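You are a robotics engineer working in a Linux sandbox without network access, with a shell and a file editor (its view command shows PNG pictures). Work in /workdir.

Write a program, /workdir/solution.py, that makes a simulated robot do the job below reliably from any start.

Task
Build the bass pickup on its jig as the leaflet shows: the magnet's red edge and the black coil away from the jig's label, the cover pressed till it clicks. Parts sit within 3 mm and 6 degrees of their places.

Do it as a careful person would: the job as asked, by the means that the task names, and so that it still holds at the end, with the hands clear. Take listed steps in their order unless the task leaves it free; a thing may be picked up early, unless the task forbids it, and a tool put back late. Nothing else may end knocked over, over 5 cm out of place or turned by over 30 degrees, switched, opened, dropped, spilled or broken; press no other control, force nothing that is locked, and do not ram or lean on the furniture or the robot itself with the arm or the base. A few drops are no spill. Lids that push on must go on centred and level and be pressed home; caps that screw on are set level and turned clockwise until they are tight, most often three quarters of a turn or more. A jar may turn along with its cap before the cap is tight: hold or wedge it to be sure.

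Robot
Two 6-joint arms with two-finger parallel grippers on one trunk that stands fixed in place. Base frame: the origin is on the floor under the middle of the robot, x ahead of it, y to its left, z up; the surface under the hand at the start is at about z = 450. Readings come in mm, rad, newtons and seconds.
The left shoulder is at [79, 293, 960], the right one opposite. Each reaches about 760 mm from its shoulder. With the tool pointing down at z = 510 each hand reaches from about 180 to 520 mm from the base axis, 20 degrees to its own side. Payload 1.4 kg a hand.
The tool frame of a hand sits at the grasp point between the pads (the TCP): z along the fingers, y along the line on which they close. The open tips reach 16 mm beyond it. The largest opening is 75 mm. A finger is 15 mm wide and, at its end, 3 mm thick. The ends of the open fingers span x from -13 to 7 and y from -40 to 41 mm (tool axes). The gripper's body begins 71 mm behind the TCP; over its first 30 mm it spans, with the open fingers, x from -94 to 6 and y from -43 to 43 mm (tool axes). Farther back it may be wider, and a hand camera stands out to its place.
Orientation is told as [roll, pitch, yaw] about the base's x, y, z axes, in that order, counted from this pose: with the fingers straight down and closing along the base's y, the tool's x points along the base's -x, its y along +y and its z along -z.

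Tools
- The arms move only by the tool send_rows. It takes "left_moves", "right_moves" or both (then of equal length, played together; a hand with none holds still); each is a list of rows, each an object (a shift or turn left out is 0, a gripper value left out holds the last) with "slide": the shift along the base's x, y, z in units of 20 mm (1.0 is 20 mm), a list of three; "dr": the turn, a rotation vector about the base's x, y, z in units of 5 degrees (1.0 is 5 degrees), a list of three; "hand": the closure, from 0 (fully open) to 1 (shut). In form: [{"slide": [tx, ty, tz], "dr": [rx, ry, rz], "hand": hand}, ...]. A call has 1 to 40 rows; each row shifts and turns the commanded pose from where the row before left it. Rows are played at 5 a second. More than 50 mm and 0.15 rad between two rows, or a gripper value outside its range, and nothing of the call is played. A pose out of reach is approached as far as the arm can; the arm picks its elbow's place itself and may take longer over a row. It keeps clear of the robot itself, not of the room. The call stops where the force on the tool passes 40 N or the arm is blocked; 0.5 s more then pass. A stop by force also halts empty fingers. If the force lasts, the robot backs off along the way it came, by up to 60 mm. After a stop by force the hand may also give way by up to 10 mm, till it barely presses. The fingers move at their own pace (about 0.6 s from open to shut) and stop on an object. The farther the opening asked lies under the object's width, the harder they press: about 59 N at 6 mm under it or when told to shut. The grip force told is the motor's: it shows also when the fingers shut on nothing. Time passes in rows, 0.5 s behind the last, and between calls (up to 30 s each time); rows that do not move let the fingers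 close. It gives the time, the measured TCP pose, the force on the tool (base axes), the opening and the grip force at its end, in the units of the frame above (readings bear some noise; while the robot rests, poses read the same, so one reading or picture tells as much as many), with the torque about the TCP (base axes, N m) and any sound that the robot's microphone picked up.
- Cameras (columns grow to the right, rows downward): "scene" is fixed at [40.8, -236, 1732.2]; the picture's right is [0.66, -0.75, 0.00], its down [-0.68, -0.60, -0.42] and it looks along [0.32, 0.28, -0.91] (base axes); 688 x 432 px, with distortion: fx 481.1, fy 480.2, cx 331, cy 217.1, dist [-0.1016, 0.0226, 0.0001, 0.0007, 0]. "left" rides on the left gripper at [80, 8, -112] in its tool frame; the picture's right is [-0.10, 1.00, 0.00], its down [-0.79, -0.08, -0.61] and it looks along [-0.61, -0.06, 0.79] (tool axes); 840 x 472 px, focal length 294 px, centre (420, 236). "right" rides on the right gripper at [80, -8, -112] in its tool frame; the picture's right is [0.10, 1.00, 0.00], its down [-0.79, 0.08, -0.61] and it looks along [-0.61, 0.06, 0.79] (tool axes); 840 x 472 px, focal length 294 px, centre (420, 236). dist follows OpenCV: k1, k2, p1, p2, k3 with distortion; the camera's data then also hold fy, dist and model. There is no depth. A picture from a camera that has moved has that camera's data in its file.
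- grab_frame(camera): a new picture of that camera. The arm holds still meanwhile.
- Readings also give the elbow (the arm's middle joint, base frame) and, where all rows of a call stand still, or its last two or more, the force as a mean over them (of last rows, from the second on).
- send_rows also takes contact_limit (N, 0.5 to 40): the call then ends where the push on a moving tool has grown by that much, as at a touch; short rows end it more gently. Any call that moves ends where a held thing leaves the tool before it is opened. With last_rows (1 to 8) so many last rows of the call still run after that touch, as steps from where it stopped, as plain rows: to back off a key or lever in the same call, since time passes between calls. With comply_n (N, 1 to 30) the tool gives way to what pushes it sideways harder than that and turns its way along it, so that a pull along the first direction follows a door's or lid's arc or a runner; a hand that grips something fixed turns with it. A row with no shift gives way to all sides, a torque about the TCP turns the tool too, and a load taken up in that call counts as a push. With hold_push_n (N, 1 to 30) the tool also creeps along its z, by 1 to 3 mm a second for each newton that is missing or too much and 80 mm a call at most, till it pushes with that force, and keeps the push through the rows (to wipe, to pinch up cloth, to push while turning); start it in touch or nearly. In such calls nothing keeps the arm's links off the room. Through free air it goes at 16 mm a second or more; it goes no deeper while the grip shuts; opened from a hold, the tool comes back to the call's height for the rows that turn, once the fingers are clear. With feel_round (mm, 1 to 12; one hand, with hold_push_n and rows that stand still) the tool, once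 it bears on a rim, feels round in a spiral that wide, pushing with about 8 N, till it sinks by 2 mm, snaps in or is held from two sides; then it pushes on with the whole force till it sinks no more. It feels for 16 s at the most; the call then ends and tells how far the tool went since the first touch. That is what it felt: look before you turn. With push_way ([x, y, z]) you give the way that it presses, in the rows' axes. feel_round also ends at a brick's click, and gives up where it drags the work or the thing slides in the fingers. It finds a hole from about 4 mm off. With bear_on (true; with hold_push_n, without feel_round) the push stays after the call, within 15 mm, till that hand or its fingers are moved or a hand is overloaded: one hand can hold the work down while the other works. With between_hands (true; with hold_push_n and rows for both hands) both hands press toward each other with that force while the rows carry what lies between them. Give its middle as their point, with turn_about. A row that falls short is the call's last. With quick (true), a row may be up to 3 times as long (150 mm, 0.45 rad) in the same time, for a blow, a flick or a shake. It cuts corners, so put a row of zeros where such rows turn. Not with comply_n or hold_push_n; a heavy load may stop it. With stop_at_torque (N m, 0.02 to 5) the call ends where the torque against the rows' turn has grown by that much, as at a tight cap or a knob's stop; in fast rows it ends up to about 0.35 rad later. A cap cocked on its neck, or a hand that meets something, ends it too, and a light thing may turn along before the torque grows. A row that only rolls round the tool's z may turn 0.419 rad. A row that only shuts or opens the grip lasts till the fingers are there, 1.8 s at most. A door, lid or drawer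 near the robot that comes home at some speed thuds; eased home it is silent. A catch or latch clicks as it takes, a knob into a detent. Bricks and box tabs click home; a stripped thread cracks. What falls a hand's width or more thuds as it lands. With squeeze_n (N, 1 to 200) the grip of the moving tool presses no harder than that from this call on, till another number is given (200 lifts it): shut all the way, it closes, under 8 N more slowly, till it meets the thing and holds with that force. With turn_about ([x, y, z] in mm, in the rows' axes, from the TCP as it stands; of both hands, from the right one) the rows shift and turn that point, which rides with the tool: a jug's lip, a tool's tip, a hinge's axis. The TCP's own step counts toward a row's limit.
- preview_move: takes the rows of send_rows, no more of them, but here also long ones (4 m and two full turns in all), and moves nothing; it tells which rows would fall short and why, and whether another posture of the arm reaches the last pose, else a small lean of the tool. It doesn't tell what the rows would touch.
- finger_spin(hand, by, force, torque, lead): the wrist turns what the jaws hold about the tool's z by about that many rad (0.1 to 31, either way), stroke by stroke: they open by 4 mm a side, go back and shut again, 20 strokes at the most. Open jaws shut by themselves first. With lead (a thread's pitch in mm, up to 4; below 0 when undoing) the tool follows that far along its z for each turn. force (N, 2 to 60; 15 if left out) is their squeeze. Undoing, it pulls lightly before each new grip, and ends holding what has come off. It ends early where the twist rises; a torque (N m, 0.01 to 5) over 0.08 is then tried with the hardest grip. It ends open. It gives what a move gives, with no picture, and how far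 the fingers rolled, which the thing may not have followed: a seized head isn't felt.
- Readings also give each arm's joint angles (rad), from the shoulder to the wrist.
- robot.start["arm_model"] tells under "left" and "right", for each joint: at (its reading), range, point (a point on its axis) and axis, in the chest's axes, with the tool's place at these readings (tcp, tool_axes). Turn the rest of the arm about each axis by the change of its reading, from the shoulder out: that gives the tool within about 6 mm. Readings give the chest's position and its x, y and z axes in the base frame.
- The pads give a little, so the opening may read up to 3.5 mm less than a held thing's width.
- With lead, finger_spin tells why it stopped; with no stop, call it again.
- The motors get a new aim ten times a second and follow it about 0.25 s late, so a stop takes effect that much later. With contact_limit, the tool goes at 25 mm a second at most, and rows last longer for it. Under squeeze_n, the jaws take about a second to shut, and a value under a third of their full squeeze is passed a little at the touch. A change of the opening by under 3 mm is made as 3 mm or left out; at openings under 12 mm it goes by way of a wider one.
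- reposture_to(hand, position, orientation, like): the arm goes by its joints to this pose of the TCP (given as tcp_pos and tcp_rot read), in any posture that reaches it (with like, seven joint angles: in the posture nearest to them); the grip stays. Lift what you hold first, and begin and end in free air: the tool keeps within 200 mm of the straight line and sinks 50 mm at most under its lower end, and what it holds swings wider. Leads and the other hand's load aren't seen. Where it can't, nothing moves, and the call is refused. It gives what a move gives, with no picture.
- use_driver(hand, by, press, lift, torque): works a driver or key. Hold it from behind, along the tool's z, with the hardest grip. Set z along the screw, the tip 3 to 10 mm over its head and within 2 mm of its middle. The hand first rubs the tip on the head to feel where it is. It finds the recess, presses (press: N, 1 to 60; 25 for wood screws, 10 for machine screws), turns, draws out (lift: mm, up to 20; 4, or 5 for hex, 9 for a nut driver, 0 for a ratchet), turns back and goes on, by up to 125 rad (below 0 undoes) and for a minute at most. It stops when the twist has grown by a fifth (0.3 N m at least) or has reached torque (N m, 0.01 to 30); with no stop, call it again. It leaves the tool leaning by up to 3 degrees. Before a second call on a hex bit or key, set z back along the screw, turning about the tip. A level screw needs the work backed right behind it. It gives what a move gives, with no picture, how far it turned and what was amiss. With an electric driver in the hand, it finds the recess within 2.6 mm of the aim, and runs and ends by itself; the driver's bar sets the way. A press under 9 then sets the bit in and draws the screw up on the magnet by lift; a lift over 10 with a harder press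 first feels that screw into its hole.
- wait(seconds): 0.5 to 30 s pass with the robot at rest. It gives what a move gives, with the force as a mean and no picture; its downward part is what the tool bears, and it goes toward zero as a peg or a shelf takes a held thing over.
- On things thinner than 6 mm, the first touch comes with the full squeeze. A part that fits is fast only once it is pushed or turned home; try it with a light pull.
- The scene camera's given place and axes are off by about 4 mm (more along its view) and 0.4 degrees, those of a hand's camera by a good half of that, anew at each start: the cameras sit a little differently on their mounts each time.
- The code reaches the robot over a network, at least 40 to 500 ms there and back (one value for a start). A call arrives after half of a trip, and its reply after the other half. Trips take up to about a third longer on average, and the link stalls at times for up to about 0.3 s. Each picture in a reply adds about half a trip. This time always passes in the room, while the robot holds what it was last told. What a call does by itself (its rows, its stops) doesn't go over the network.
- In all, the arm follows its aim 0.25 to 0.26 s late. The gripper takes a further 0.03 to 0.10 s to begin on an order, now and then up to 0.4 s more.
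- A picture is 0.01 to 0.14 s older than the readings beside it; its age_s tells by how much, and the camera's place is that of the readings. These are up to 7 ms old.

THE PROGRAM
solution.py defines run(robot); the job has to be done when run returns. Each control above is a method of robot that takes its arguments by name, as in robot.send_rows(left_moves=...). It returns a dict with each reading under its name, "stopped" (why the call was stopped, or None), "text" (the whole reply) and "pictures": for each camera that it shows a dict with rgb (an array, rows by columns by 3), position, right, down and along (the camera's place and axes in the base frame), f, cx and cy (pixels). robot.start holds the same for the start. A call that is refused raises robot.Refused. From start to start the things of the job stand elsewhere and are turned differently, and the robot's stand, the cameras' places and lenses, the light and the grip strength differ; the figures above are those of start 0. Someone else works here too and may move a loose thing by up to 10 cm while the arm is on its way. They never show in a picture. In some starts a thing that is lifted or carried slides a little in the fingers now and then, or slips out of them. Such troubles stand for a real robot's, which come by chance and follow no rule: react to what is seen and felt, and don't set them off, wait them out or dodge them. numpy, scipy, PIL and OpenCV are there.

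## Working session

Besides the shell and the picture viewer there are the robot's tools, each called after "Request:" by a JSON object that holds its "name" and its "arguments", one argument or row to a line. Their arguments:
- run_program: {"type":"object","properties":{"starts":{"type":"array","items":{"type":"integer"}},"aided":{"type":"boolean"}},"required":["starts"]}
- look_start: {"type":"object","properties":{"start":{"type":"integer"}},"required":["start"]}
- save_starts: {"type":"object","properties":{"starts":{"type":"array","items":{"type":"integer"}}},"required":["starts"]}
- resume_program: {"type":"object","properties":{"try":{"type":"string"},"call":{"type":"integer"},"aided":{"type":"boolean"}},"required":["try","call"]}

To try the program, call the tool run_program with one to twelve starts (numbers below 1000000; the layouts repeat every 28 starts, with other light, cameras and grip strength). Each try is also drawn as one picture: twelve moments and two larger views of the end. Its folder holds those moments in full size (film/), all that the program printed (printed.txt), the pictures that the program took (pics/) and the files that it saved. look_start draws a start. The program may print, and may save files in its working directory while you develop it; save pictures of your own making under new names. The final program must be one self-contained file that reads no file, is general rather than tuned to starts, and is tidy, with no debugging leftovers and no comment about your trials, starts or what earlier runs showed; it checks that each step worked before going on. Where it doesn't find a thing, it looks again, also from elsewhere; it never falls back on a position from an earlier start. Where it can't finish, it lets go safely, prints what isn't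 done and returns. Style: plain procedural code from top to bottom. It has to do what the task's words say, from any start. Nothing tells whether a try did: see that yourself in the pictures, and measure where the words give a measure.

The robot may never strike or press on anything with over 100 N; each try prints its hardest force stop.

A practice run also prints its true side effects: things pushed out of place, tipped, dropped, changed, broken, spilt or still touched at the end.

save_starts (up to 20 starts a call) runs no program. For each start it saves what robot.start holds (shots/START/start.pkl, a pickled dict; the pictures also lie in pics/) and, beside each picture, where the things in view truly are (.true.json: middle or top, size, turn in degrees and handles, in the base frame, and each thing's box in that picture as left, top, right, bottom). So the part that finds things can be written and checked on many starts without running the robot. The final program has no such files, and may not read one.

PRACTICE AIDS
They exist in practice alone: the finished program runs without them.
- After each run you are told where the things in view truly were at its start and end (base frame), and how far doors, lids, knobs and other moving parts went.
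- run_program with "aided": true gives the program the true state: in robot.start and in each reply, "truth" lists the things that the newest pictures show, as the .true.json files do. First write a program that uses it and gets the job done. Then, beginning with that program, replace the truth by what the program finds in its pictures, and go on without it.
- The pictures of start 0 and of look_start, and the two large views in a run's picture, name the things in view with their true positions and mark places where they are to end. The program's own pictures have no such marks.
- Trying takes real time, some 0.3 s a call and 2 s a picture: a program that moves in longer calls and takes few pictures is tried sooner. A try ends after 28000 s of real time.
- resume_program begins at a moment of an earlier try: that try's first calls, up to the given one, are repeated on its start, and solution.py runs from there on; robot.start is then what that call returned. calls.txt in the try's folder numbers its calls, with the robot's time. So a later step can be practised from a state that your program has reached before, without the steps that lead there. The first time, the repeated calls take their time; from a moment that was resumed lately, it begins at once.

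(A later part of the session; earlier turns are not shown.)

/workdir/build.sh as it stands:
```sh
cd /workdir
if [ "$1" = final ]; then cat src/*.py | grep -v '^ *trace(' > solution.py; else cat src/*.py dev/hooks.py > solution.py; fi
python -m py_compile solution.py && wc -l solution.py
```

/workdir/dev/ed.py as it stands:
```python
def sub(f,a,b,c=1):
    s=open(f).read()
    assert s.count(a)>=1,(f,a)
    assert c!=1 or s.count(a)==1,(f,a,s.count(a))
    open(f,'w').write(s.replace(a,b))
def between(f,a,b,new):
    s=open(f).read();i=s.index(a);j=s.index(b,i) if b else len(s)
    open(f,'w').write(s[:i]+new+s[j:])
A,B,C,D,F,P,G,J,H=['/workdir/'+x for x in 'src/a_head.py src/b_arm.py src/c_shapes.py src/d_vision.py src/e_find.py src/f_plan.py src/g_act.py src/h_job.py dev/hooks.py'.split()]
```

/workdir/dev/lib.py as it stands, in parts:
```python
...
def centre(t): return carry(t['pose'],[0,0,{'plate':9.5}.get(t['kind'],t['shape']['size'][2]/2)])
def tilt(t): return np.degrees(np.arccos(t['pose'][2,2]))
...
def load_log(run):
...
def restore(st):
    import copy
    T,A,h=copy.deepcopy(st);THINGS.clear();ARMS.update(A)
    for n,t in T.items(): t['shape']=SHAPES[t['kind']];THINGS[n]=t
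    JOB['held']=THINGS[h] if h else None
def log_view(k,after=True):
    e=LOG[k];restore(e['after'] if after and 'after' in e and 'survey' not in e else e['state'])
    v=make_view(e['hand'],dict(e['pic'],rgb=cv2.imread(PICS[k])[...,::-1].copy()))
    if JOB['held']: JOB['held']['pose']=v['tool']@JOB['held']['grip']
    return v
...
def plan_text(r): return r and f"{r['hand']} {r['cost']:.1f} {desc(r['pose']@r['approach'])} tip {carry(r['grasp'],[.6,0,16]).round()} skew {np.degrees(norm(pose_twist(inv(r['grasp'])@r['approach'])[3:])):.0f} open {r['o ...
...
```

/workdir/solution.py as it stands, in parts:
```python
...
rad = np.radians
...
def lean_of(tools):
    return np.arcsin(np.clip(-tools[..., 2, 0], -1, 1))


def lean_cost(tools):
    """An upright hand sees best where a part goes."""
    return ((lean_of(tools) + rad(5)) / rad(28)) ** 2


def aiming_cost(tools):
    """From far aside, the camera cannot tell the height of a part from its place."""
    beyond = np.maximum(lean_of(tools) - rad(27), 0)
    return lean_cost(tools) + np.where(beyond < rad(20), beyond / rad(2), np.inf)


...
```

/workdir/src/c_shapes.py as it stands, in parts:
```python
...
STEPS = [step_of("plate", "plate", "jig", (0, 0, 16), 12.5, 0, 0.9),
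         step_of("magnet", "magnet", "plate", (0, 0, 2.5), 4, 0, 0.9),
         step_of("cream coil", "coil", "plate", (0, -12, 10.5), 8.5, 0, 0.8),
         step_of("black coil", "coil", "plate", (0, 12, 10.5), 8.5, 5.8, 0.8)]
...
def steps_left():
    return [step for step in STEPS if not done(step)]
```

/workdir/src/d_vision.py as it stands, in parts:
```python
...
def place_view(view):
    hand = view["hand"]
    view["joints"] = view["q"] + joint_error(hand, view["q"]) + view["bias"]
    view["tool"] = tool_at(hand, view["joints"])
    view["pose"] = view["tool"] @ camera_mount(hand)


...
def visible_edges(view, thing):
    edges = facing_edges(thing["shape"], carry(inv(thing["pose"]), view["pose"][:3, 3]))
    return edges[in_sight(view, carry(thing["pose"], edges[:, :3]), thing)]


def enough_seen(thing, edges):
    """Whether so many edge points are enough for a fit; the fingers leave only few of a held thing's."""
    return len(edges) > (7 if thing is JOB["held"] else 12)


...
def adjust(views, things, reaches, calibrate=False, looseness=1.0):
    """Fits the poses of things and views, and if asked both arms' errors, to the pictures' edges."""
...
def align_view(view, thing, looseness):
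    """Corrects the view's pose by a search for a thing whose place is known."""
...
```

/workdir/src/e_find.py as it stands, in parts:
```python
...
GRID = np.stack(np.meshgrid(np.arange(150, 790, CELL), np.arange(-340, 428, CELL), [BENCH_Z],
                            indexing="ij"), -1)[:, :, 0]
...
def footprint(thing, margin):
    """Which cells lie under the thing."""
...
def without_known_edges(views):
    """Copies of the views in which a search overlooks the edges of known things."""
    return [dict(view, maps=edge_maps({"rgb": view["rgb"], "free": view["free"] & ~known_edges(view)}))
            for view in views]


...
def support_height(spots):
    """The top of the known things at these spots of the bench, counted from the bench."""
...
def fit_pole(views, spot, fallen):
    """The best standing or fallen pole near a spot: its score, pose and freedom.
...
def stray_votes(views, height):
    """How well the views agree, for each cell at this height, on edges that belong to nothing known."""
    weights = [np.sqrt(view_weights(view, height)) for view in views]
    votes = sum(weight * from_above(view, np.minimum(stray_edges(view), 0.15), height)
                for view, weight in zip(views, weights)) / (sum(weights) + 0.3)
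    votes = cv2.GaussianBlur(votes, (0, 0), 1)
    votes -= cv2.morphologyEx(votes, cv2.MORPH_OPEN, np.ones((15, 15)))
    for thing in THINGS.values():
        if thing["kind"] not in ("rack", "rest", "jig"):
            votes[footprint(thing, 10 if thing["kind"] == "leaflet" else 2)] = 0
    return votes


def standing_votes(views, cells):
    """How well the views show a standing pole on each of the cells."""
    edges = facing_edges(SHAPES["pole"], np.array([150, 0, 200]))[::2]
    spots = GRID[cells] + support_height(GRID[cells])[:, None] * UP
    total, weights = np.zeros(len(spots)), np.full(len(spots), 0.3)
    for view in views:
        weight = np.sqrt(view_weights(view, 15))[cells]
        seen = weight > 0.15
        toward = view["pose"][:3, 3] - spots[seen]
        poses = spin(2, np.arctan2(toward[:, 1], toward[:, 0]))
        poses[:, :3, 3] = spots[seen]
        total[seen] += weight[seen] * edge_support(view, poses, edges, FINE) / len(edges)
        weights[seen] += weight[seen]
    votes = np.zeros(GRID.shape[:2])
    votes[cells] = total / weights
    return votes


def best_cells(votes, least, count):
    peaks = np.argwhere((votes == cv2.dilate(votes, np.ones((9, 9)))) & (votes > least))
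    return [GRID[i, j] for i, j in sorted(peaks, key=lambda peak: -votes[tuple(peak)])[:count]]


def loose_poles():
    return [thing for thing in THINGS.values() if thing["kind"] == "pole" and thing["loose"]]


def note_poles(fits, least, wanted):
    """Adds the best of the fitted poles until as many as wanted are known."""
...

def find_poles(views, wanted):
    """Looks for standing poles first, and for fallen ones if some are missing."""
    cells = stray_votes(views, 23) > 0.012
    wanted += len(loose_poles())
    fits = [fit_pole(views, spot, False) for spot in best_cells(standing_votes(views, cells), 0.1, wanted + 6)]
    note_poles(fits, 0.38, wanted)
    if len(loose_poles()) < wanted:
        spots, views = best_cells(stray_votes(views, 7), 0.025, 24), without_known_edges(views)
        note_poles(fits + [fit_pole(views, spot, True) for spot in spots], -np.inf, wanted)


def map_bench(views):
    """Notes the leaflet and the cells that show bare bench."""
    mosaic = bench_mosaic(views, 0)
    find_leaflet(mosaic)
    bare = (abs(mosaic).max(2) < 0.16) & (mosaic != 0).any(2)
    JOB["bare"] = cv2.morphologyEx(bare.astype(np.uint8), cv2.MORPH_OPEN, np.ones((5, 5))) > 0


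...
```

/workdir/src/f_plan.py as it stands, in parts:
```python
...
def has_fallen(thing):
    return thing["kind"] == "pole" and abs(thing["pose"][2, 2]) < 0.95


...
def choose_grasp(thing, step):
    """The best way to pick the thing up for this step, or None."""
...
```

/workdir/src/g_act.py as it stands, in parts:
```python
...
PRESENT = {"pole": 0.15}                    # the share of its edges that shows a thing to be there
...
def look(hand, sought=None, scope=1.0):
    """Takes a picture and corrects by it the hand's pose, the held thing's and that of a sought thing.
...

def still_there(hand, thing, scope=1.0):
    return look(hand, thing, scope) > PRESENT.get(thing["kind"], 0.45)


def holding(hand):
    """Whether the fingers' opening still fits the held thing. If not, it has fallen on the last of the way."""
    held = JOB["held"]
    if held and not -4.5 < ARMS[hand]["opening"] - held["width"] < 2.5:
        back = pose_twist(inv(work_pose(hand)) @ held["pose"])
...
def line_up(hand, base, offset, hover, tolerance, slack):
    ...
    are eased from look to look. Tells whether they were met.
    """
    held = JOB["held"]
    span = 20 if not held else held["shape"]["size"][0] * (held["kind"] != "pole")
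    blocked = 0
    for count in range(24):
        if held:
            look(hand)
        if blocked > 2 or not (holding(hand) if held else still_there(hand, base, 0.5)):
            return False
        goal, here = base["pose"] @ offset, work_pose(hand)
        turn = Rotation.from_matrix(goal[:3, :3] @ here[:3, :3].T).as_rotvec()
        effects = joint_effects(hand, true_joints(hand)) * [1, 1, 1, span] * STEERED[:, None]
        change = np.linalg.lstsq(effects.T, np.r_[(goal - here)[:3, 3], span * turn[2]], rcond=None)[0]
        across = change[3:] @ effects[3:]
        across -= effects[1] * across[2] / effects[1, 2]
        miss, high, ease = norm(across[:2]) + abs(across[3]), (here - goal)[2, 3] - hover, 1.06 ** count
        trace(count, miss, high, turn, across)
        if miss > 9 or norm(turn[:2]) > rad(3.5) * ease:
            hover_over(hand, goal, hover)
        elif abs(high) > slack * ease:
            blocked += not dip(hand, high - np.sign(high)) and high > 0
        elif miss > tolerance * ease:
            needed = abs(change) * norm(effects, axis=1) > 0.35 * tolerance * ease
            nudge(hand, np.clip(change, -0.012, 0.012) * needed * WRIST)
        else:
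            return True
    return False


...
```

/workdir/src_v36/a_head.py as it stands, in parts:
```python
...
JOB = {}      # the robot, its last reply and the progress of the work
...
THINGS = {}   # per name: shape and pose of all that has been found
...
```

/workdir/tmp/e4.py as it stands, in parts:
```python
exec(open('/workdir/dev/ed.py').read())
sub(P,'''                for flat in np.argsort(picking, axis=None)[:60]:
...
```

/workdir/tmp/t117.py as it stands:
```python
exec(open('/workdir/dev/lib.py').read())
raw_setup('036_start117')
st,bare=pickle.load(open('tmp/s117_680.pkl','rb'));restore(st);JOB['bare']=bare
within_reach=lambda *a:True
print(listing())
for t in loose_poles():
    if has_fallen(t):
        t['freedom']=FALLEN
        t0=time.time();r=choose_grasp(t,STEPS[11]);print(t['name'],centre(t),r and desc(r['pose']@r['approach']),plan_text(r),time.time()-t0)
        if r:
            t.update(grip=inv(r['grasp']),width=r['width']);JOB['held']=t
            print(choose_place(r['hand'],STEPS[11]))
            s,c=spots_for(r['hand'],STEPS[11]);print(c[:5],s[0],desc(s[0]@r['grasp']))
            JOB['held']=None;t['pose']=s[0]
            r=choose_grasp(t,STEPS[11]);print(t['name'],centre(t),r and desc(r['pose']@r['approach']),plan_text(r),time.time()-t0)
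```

```bash
cd /workdir; cp -r src src_v39; cat > tmp/e5.py <<'EOF'
exec(open('/workdir/dev/ed.py').read())
sub(G,'''        elif abs(high) > slack * ease:
''','''        elif abs(high) > slack * ease + blocked:
''')
sub(G,'''def still_there(hand, thing, scope=1.0):
    return look(hand, thing, scope) > PRESENT.get(thing["kind"], 0.45)
''','''def still_there(hand, thing, scope=1.0):
    return look(hand, thing, scope) > PRESENT.get(thing["kind"], 0.45)


def gone(hand, thing):
    """Looks at a thing, and tells whether it is missing although it should be in sight."""
    return not still_there(hand, thing, 0.5) and enough_seen(thing, visible_edges(JOB["view"], thing))
''')
sub(G,'''        if blocked > 2 or not (holding(hand) if held else still_there(hand, base, 0.5)):''','''        if blocked > 2 or (not holding(hand) if held else gone(hand, base)):''')
between(F,'''    votes -= cv2.morphologyEx(votes, cv2.MORPH_OPEN, np.ones((15, 15)))''','def standing_votes','''    return votes - cv2.morphologyEx(votes, cv2.MORPH_OPEN, np.ones((15, 15)))


def open_ground():
    """Which cells hold no part and lie clear of the leaflet."""
    return ~np.any([footprint(thing, 10 if thing["kind"] == "leaflet" else 2) for thing in THINGS.values()
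                    if thing["kind"] not in ("rack", "rest", "jig")], axis=0)


''')
between(F,'def find_poles(views, wanted):','def map_bench','''def find_poles(views, wanted):
    """Looks for standing poles first. If some are missing, looks for fallen ones, also on top of the work."""
    cells = (stray_votes(views, 23) > 0.012) & open_ground()
    wanted += len(loose_poles())
    fits = [fit_pole(views, spot, False) for spot in best_cells(standing_votes(views, cells), 0.1, wanted + 6)]
    note_poles(fits, 0.38, wanted)
    if len(loose_poles()) < wanted:
        on_work = support_height(GRID.reshape(-1, 3)).reshape(cells.shape) > 36
        spots = (best_cells(stray_votes(views, 7) * open_ground(), 0.025, 24)
                 + best_cells(stray_votes(views, 43) * on_work, 0.015, 6))
        views = without_known_edges(views)
        note_poles(fits + [fit_pole(views, spot, True) for spot in spots], -np.inf, wanted)


''')
EOF
python tmp/e5.py; cat > tmp/t39.py <<'EOF'
exec(open('/workdir/dev/lib.py').read())
cv2.setNumThreads(1)
within_reach=lambda *a:True
for a in sys.argv[1:]:
    s,last,tx,ty=map(int,a.split(':'));run=f'039_start{s}'
    L,_=load_log(run);V=[log_view(k,False) for k in range(last-27,last+1)]
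    JOB.update(L[last]['job']);JOB['bare']=L[last]['bare']
    restore(L[last]['after'])
    for v in V: place_view(v)
    for v in V: align_view(v,THINGS['jig'],3)
    adjust(V,list(THINGS.values()),(3,2))
    for t in loose_poles(): del THINGS[t['name']]
    t0=time.time();find_poles(V,8-sum(t['kind']=='pole' for t in THINGS.values()))
    j=THINGS['jig']['pose'][:2,3]
    print(s,last,'true rel',tx,ty,len(loose_poles()),'of',8-sum(map(done,STEPS[4:12])),round(time.time()-t0))
    for t in loose_poles():
        if has_fallen(t) or t['score']<.38: print('   ',round(t['score'],2),(centre(t)-[*j,0]).round(),tilt(t).round(),plan_text(choose_grasp(t,steps_left()[0])),flush=True)
EOF
(python tmp/t39.py 5:188:-9:-1 13:212:-5:36 14:191:-5:-14 25:186:-11:-20 > tmp/p1.txt 2>&1 &); python tmp/t39.py 17:224:-15:-2 20:194:-4:7 23:264:17:2 8:217:44:76 > tmp/p2.txt 2>&1; sleep 10; cat tmp/p1.txt tmp/p2.txt
```

```text
5 188 true rel -9 -1 6 of 6 32
    0.26 [-10.  -1. 783.] 92.0 right 5.2 (461,-8) yaw83 lean53 tip [ 0.  0. 14.] skew 0 open 22
13 212 true rel -5 36 6 of 6 30
    0.24 [ 19. -20. 784.] 90.0 right 4.6 (468,-59) yaw10 lean65 tip [ 0.  0. 14.] skew 0 open 28
    0.21 [ -5.  37. 783.] 90.0 right 6.5 (451,-17) yaw61 lean55 tip [-1.  0. 20.] skew 0 open 22
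14 191 true rel -5 -14 5 of 6 32
    0.27 [-54. 240. 746.] 86.0 left 3.8 (359,293) yaw45 lean49 tip [ 0.  0. 14.] skew 0 open 28
    0.0 [ -3. 124. 744.] 90.0 None
25 186 true rel -11 -20 5 of 6 31
    0.37 [ 67.  61. 744.] 94.0 left 7.3 (443,93) yaw-84 lean49 tip [-1.  0. 20.] skew 0 open 22
    0.26 [-12. -20. 783.] 89.0 left 5.0 (365,9) yaw-88 lean59 tip [ 0.  0. 14.] skew 0 open 22
17 224 true rel -15 -2 5 of 6 28
    0.37 [-38. 297. 752.] 0.0 left 1.8 (381,312) yaw75 lean5 tip [ 0.  0. 14.] skew 0 open 28
    0.25 [ -9.  -7. 783.] 91.0 right 5.6 (399,0) yaw36 lean49 tip [ 0.  0. 14.] skew 0 open 28
    0.14 [-240.  320.  741.] 91.0 left 18.1 (195,335) yaw-2 lean-31 tip [0. 0. 6.] skew 0 open 22
20 194 true rel -4 7 6 of 6 32
    0.41 [ 36. 251. 744.] 94.0 right 4.5 (502,158) yaw18 lean46 tip [ 0.  0. 14.] skew 0 open 22
    0.3 [ -5.   8. 783.] 82.0 right 7.0 (462,-72) yaw-38 lean63 tip [-1.  0. 13.] skew 0 open 28
23 264 true rel 17 2 6 of 6 34
    0.28 [ 17.  -1. 783.] 94.0 right 5.3 (486,4) yaw64 lean46 tip [ 0.  0. 14.] skew 0 open 28
8 217 true rel 44 76 6 of 6 35
    0.38 [  0. 111. 746.] 86.0 right 4.2 (370,126) yaw-11 lean46 tip [ 0.  0. 14.] skew 0 open 17
    0.15 [-218. -240.  751.] 76.0 None
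```

```bash
cd /workdir; f(){ echo "== $1"; awk -v a=$2 -v b=$3 '$1>=a && $1<=b' runs/039_start$1/out.txt | grep -E "enter|pick| to |PLAN|place|SETD" | cut -c1-135 | tail -${4:-8}; }; f 2 926 1235 16; f 14 1405 1768 16;  f 20 1354 1800 12; awk '$1>=955 && $1<=1010' runs/039_start2/out.txt | cut -c1-150
```

```text
== 2
  950  to ('black coil', True, '(477,90) yaw90 lean-50')
  981   enter False [ 2.2  1.4 17.3  0.4 -1.1 -0.2] [0.2, 0.6, 0.7]
  999   enter False [ 1.7  3.  18.5  0.4 -0.9 -0.1] [1.1, 1.3, 1.3]
 1033   enter False [ 0.5  1.8 17.5  0.5 -0.6 -0.1] [-1.2, 0.2, 1.5]
 1055   enter False [ 1.   0.6 16.7  0.1 -0.5 -0. ] [-2.7, -0.7, 1.0]
 1090   enter False [ 0.3  1.6 17.   0.2 -0.7 -0.1] [-1.2, 1.6, 1.9]
 1112   enter False [ 1.6  1.1 17.   0.  -0.6 -0.1] [-1.0, 1.2, -0.1]
 1116  place False
 1138  SETDOWN True 26 [326.25 310.83 744.8 ] (315,291) yaw60 lean39
 1138 PLAN pole 6 FALLEN left 3.35 (313,288) yaw60 lean50 tip [ 0.  0. 14.] skew 0.00 open 28
 1167  pick True open 7.80 off [0.3 0.  0.7 0.  0.9 0. ]
 1167  to ('black coil', True, '(469,69) yaw-135 lean-39')
 1199   enter False [-3.  -0.2 16.5 -0.   1.   0.3] [-1.5, 1.3, 1.0]
 1229   enter True [-0.9 -0.1 10.6  0.   0.   0.2] [-0.6, 0.6, -0.5]
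 1235  place True
 1235 PLAN pole 1  left 1.25 (550,349) yaw105 lean-10 tip [ 0.  0. 15.] skew 0.00 open 28
== 14
 1405 PLAN pole 4 FALLEN left 4.05 (359,294) yaw43 lean47 tip [ 0.  0. 14.] skew 0.00 open 22
 1445  pick True open 7.80 off [ 0.5  0.  -0.4  0.   0.3  0. ]
 1445  to ('black coil', True, '(427,45) yaw-135 lean-39')
 1559   enter False [-2.7 -2.3 18.2 -0.6  0.9  0.1] [-2.2, 1.4, 2.5]
 1582   enter False [-1.7  0.2 18.4 -0.   1.1 -0.1] [0.1, -0.7, 2.0]
 1607   enter False [-0.6 -0.4 18.2 -0.1  0.6  0. ] [-2.1, 1.9, 2.2]
 1630   enter False [-2.2 -0.4 18.2 -0.1  0.7 -0. ] [-0.8, 0.6, 2.1]
 1654   enter False [-0.6 -1.1 17.9 -0.6  0.6  0.1] [-0.9, 0.3, 1.5]
 1676   enter False [-2.2 -1.  18.3 -0.4  1.4 -0.2] [0.3, -0.7, 2.1]
 1680  place False
 1709  SETDOWN True 26 [270. 300. 740.] (270,311) yaw90 lean-40
 1709 PLAN pole 4  left 0.94 (273,301) yaw15 lean-10 tip [ 0.  0. 15.] skew 0.00 open 28
 1732  pick True open 8.20 off [1.1 0.  0.6 0.  0.3 0. ]
 1732  to ('black coil', True, '(431,50) yaw-135 lean-10')
 1762   enter True [-0.5  0.8 11.2  0.1  0.5 -0.1] [-0.6, 1.1, -0.2]
 1768  place True
== 20
 1354 PLAN pole 5 FALLEN right 4.60 (501,157) yaw20 lean51 tip [ 0.  0. 14.] skew 0.00 open 28
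 1451  pick True open 7.80 off [0.3 0.  0.4 0.  0.3 0. ]
 1451  to ('black coil', True, '(492,-109) yaw-76 lean-40')
 1486   enter False [-2.8  1.7 25.9  0.4  2.1 -0.2] [0.8, 0.1, 2.4]
 1553   enter False [-6.5  1.2 26.2  0.4  1.9  0.1] [-0.2, -0.2, 1.2]
 1621   enter False [-5.7  2.3 26.1  0.3  1.8  0. ] [0.7, -0.7, 1.5]
 1678   enter False [-2.2  2.1 26.1  0.5 -0.1  0.3] [0.1, -0.2, 0.1]
 1704   enter False [-3.2  1.7 26.   0.1  2.  -0.3] [-1.2, 0.8, 2.1]
 1771   enter False [-1.7  1.6 25.9  0.   1.3 -0.5] [2.2, 0.1, 1.6]
 1774  place False
 1792  SETDOWN True 26 [ 470. -300.  740.] (470,-311) yaw-90 lean-40
 1792 PLAN pole 5  right 1.16 (470,-301) yaw-75 lean-0 tip [ 0.  0. 14.] skew 0.00 open 28
  959   look#162 dtool [1.3 0.9 0.1] held 0.64 [-0.1 -0.  -0.2  0.   0.1  0. ]
  964   look#163 dtool [-0.2 -0.  -0.2] held 0.66 [-0.1 -0.  -0.2  0.  -0.1 -0. ] | 0 miss 1.7 high 0.3 tilt 0.8
  966   look#164 dtool [0.1 0.3 0.2] held 0.67 [-0.1  0.  -0.2 -0.   0.1 -0. ] | 1 miss 0.7 high -0.5 tilt 1.3
  968   look#165 dtool [-0.2  0.  -0.1] held 0.68 [-0.1  0.  -0.2 -0.   0.  -0. ] | 2 miss 0.5 high -0.2 tilt 1.2
  978   dip True 5.33 [-1.6   0.8  -5.52] [-1.1, 0.0, -1.2]
  981   look#166 dtool [-0.1  0.2 -0.7] held 0.63 [-0.1 -0.  -0.2  0.  -0.1  0. ]
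  981   enter False [ 2.2  1.4 17.3  0.4 -1.1 -0.2] [0.2, 0.6, 0.7]
  984   look#167 dtool [-0.2 -0.1  0.5] held 0.74 [-0.1  0.  -0.3 -0.  -0.1  0. ]
  988   look#168 dtool [-0.5 -0.4 -0.3] held 0.64 [-0.1  0.  -0.2 -0.  -0.1  0. ] | 0 miss 0.5 high -2.7 tilt 0.4
  996   dip True 2.82 [-0.3   0.99 -2.85] [-1.9, -0.1, 0.3]
  999   look#169 dtool [ 0.4  0.4 -0.3] held 0.74 [-0.1 -0.  -0.2  0.  -0.1  0. ]
  999   enter False [ 1.7  3.  18.5  0.4 -0.9 -0.1] [1.1, 1.3, 1.3]
 1003   look#170 dtool [-0.2 -0.3  0.6] held 0.73 [-0.1  0.  -0.1 -0.   0.1  0. ]
 1006   look#171 dtool [-0.2  0.1 -0.4] held 0.64 [-0.1  0.  -0.2 -0.   0.1  0. ] | 0 miss 1.1 high -3.2 tilt 0.3
```

```bash
cd /workdir; cat > tmp/e6.py <<'EOF'
exec(open('/workdir/dev/ed.py').read())
between(P,'def aiming_cost(tools):','def grasps_of','''def aiming_cost(tools):
    """From far aside, the camera cannot tell the height of a part from its place, and the fingers lie too flat."""
    lean = lean_of(tools)
    return lean_cost(tools) + np.where(abs(lean) < rad(47), np.maximum(lean - rad(27), 0) / rad(2), np.inf)


''')
EOF
python tmp/e6.py; sh build.sh final; python dev/lint.py; diff tmp/final_036.py solution.py; awk 'length>120' solution.py; python tmp/t117.py
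```

```text
2032 solution.py
blank lines before line
unused run
['left', 'xyz', '_joint angles', 'click', 'snap', '_opening', 'arm_model', 'point', 'chest position', 'stopped', 'out of reach', 'down', 'along', 'position', 'magnet on edge', 'coil on edge', 'cover on edge', 'cx', 'cy', 'ij', 'on edge', 'would fall short']
2033 lines
480a481
> LYING = shift(-POLE_HEIGHT / 2, 0, POLE_RADIUS) @ spin(1, np.pi / 2)   # a fallen pole, from the spot beneath it
527a529,530
>     "fallen pole": [(x, 0, 2, 0, 2 * POLE_RADIUS, 2) for x in (-7, 0, 7)]
>     + [(0, y, 2, np.pi / 2, POLE_HEIGHT, 3) for y in (-2.5, 0, 2.5)],
631c634,637
<     """The shape's edges and the contours of its posts, as seen from a point of its frame."""
---
>     """The shape's edges and the contours of its posts, as seen from a point of its frame.
> 
>     The shorter a post looks from there, the fewer points lie on its sides.
>     """
634,635c640,642
<         toward = np.arctan2(eye[1] - y, eye[0] - x)
<         wide = np.arccos(min(radius / np.hypot(eye[0] - x, eye[1] - y), 1))
---
>         way = eye - [x, y, (foot + top) / 2]
>         toward, aside = np.arctan2(way[1], way[0]), max(norm(way[:2]), radius)
>         wide = np.arccos(radius / aside)
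638c645
<             edges.append(line(spot + (foot + 1,), spot + (top - 1,), 1.5))
---
>             edges.append(line(spot + (foot + 1,), spot + (top - 1,), 1.5 * norm(way) / aside))
641,642c648,649
<                 edges.append(arc(x, y, z, radius - 0.9) if open_end else
<                              arc(x, y, z + 0.6 * inward, radius - 0.2, toward - wide, toward + wide))
---
>                 edges += ([arc(x, y, z, radius - 0.9), arc(x, y, z + 0.8 * inward, radius)] if open_end else
>                           [arc(x, y, z + 0.6 * inward, radius - 0.2, toward - wide, toward + wide)])
1032c1039
<     A fit counts less where most of the thing would be hidden in every view.
---
>     A part counts the less, the more of it would be sunk into the bench or into known things.
1038,1039c1045,1047
<     shares = [in_sight(view, carry(pose, SHAPES[kind]["edges"][:, :3])).mean() for view in views]
<     score *= min(max(shares, default=0) / 0.4, 1)
---
>     points = carry(pose, SHAPES[kind]["edges"][:, :3])
>     if kind in GRIPS:
>         score *= 1 - (points[:, 2] - BENCH_Z < support_height(points) - 4).mean()
1055,1056c1063
<     if name in JOB["let_go"]:
<         pose = JOB["let_go"][name]
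---
>     for pose in JOB["let_go"].get(name, []):
1074c1081
<         fits += fit_part(name, views, kind, (top,), [(half_x, half_y, 0, 0, BLACK)])
---
>         fits += fit_part(name, without_known_edges(views), kind, (top,), [(half_x, half_y, 0, 0, BLACK)])
1104,1105c1111,1112
<     found, left = THINGS.get(step["name"]), JOB["let_go"].get(step["name"], shift())
<     if step["kind"] != "pole" and norm((left - place)[:2, 3]) > 15:
---
>     found, left = THINGS.get(step["name"]), JOB["let_go"].get(step["name"], [])
>     if step["kind"] != "pole" and all(norm((pose - place)[:2, 3]) > 15 for pose in left):
1148a1156,1161
> def without_known_edges(views):
>     """Copies of the views in which a search overlooks the edges of known things."""
>     return [dict(view, maps=edge_maps({"rgb": view["rgb"], "free": view["free"] & ~known_edges(view)}))
>             for view in views]
> 
> 
1170,1171c1183,1184
<     The score is the share of its edges that are seen, less a doubt for one that has fallen, has been
<     missed there before or lies far aside.
---
>     The score is the share of its edges that are seen, less a doubt for one that lies far aside, has
>     fallen or has been missed there before.
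1187a1201
>     score -= max(abs(middle[1] - THINGS["jig"]["pose"][1, 3]) - 285, 0) / 300
1192d1205
<     score -= max(abs(middle[1] - THINGS["jig"]["pose"][1, 3]) - 270, 0) / 1000
1202,1206c1215,1221
<     votes -= cv2.morphologyEx(votes, cv2.MORPH_OPEN, np.ones((15, 15)))
<     for thing in THINGS.values():
<         if thing["kind"] not in ("rack", "rest", "jig"):
<             votes[footprint(thing, 10 if thing["kind"] == "leaflet" else 2)] = 0
<     return votes
---
>     return votes - cv2.morphologyEx(votes, cv2.MORPH_OPEN, np.ones((15, 15)))
> 
> 
> def open_ground():
>     """Which cells hold no part and lie clear of the leaflet."""
>     return ~np.any([footprint(thing, 10 if thing["kind"] == "leaflet" else 2) for thing in THINGS.values()
>                     if thing["kind"] not in ("rack", "rest", "jig")], axis=0)
1247,1248c1262,1263
<     """Looks for standing poles first, and for fallen ones if some are missing."""
<     cells = stray_votes(views, 23) > 0.012
---
>     """Looks for standing poles first. If some are missing, looks for fallen ones, also on top of the work."""
>     cells = (stray_votes(views, 23) > 0.012) & open_ground()
1253,1255c1268,1271
<         spots = best_cells(stray_votes(views, 7), 0.025, 24)
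<         for view in views:
<             view["maps"] = edge_maps({"rgb": view["rgb"], "free": view["free"] & ~known_edges(view)})
---
>         on_work = support_height(GRID.reshape(-1, 3)).reshape(cells.shape) > 36
>         spots = (best_cells(stray_votes(views, 7) * open_ground(), 0.025, 24)
>                  + best_cells(stray_votes(views, 43) * on_work, 0.015, 6))
>         views = without_known_edges(views)
1272c1288
<                 JOB["let_go"][name] = THINGS.pop(name)["pose"]
---
>                 JOB["let_go"][name] = [THINGS.pop(name)["pose"]]
1375a1392,1395
> def lean_of(tools):
>     return np.arcsin(np.clip(-tools[..., 2, 0], -1, 1))
> 
> 
1378c1398
<     return ((np.arcsin(-tools[..., 2, 0]) + rad(5)) / rad(28)) ** 2
---
>     return ((lean_of(tools) + rad(5)) / rad(28)) ** 2
1382,1384c1402,1404
<     """From far aside, the camera cannot tell the height of a part from its place."""
<     beyond = np.maximum(np.arcsin(-tools[..., 2, 0]) - rad(27), 0)
<     return lean_cost(tools) + np.where(beyond < rad(20), beyond / rad(2), np.inf)
---
>     """From far aside, the camera cannot tell the height of a part from its place, and the fingers lie too flat."""
>     lean = lean_of(tools)
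>     return lean_cost(tools) + np.where(abs(lean) < rad(47), np.maximum(lean - rad(27), 0) / rad(2), np.inf)
1399a1420,1432
> def has_fallen(thing):
>     return thing["kind"] == "pole" and abs(thing["pose"][2, 2]) < 0.95
> 
> 
> def grasps_for(thing):
>     """The grasps of the thing's kind. A fallen pole can also be taken from above, to be laid down elsewhere."""
>     grasps, widths, costs = grasps_of(thing["kind"])
>     if not has_fallen(thing):
>         return grasps, widths, costs
>     more = grasps_of("fallen pole")
>     return np.vstack([grasps, inv(LYING) @ more[0]]), np.r_[widths, more[1]], np.r_[costs, more[2]]
> 
> 
1411c1444
<     if abs(pose[2, 2]) > 0.95:
---
>     if not has_fallen(thing):
1457a1491,1492
>     if thing["freedom"] is FALLEN:
>         spots, crowding = np.vstack([spots, spots @ LYING]), np.r_[crowding, crowding + DETOUR]
1461c1496
<         best = np.argsort(placing)[:12]
---
>         best = np.argsort(placing)[:len(LEANS)]
1486c1521
<     grasps, widths, costs = grasps_of(thing["kind"])
---
>     grasps, widths, costs = grasps_for(thing)
1502c1537,1538
<                 for flat in np.argsort(picking, axis=None)[:60]:
---
>                 easiest, most_direct = (np.argsort(total, axis=None) for total in (picking, picking + onward))
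>                 for flat in np.union1d(easiest[:60], most_direct[:20]):
1661a1698,1702
> def gone(hand, thing):
>     """Looks at a thing, and tells whether it is missing although it should be in sight."""
>     return not still_there(hand, thing, 0.5) and enough_seen(thing, visible_edges(JOB["view"], thing))
> 
> 
1663,1665c1704,1710
<     """Whether the fingers' opening still fits the held thing; if not, it counts as lost."""
<     if JOB["held"] and not -4.5 < ARMS[hand]["opening"] - JOB["held"]["width"] < 2.5:
<         JOB["let_go"][JOB["held"]["name"]] = work_pose(hand)
---
>     """Whether the fingers' opening still fits the held thing. If not, it has fallen on the last of the way."""
>     held = JOB["held"]
>     if held and not -4.5 < ARMS[hand]["opening"] - held["width"] < 2.5:
>         back = pose_twist(inv(work_pose(hand)) @ held["pose"])
>         length = norm(back[:3]) + 1
>         trail = np.outer(np.arange(0, min(length, 100), 22) / length, back)
>         JOB["let_go"][held["name"]] = work_pose(hand) @ twist_pose(trail)
1691c1736
<         if blocked > 2 or not (holding(hand) if held else still_there(hand, base, 0.5)):
---
>         if blocked > 2 or (not holding(hand) if held else gone(hand, base)):
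1702c1747
<         elif abs(high) > slack * ease:
---
>         elif abs(high) > slack * ease + blocked:
1724c1769
<                                      (0, 1.2, 2.2 if thing["kind"] == "pole" else 1.4)):
---
>                                      (0, 1.2, 2.2 if thing["freedom"] is STANDING else 1.4)):
1797c1842
<     JOB["let_go"][held["name"]] = work_pose(hand)
---
>     JOB["let_go"][held["name"]] = [work_pose(hand)]
1800c1845,1846
<     held.update(pose=pose, freedom=STANDING if held["kind"] == "pole" else ON_BENCH)
---
>     held["pose"] = pose
>     held["freedom"] = FALLEN if has_fallen(held) else STANDING if held["kind"] == "pole" else ON_BENCH
cover 0.75 [294 -62 752] | ring 0.79 [583  25 745] | rest 0.82 [343  99 744] | pole 1 0.33 [514 -92 744]
pole 1 [514.34 -92.12 743.72] (507,-105) yaw62 lean50 right 14.9 (507,-105) yaw62 lean50 tip [-1.  2. 12.] skew 0 open 37 2.867515802383423
None
[10.62 10.62 10.66 10.66 10.67] [[  -0.     -0.5    -0.87  530.83]
 [   0.     -0.87    0.5  -156.25]
 [  -1.      0.      0.    744.8 ]
 [   0.      0.      0.      1.  ]] (513,-162) yaw60 lean50
pole 1 [ 520.  -150.   744.8] (508,-143) yaw-30 lean50 right 3.3 (508,-143) yaw-30 lean50 tip [ 0.  0. 14.] skew 0 open 28 7.774284839630127
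```

```bash
cd /workdir; (timeout 400 python tmp/reg.py 033_start44 038_start9 > tmp/reg1.txt 2>&1 &) ; timeout 400 python tmp/reg.py 033_start29 033_start49 > tmp/reg2.txt 2>&1; sleep 100; cat tmp/reg1.txt tmp/reg2.txt
```

```text
033_start44 27 diff {'leaflet': 2.2} gone [] [] 8 8 0.54 0.51 0.46 0.46 0.42 0.42 0.41 0.36^
038_start9 27 diff {} gone [] [] 8 8 0.59 0.53 0.53 0.52 0.52 0.51 0.44 0.44
038_start9 70 diff {} gone [] ['magnet:magnet:0.84/0.84'] 8 8 0.58 0.53 0.53 0.51 0.50 0.49 0.47 0.42
038_start9 125 diff {} gone [] ['black coil:coil on edge:0.77/0.77'] 8 8 0.54 0.52 0.52 0.51 0.49 0.47 0.46 0.42
038_start9 158 diff {} gone [] ['black coil:coil:0.74/0.75'] 8 8 0.57 0.57 0.53 0.51 0.50 0.48 0.48 0.38
033_start29 27 diff {} gone [] [] 8 8 0.55 0.54 0.54 0.53 0.52 0.48 0.46 0.34^
033_start49 27 diff {} gone [] [] 8 8 0.56 0.55 0.54 0.54 0.54 0.50 0.41 0.26^
033_start49 210 diff {} gone [] ['ring:ring:0.83/0.82'] 0 0 
```

```bash
cd /workdir && cp solution.py tmp/final_040.py && wc -l solution.py && python -c "import ast;ast.parse(open('solution.py').read())" && ls runs | tail -5 && grep -n "hook\|open(" solution.py | head
```

```text
2032 solution.py
039_start23
039_start25
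039_start5
039_start6
039_start8
1801:def hook_on(hand, base, offset, step):
1811:    hooked = entry @ twist_pose([*4 * corner, 0, -corner[1] * rad(4.5), corner[0] * rad(2.7), 0])
1812:    if not (hover_over(hand, base["pose"] @ hooked, 9) and line_up(hand, base, hooked, 8, step["tolerance"], 2.5)):
1830:    if not (hook_on if step["kind"] == "ring" else lower_on)(hand, base, offset, step):
```

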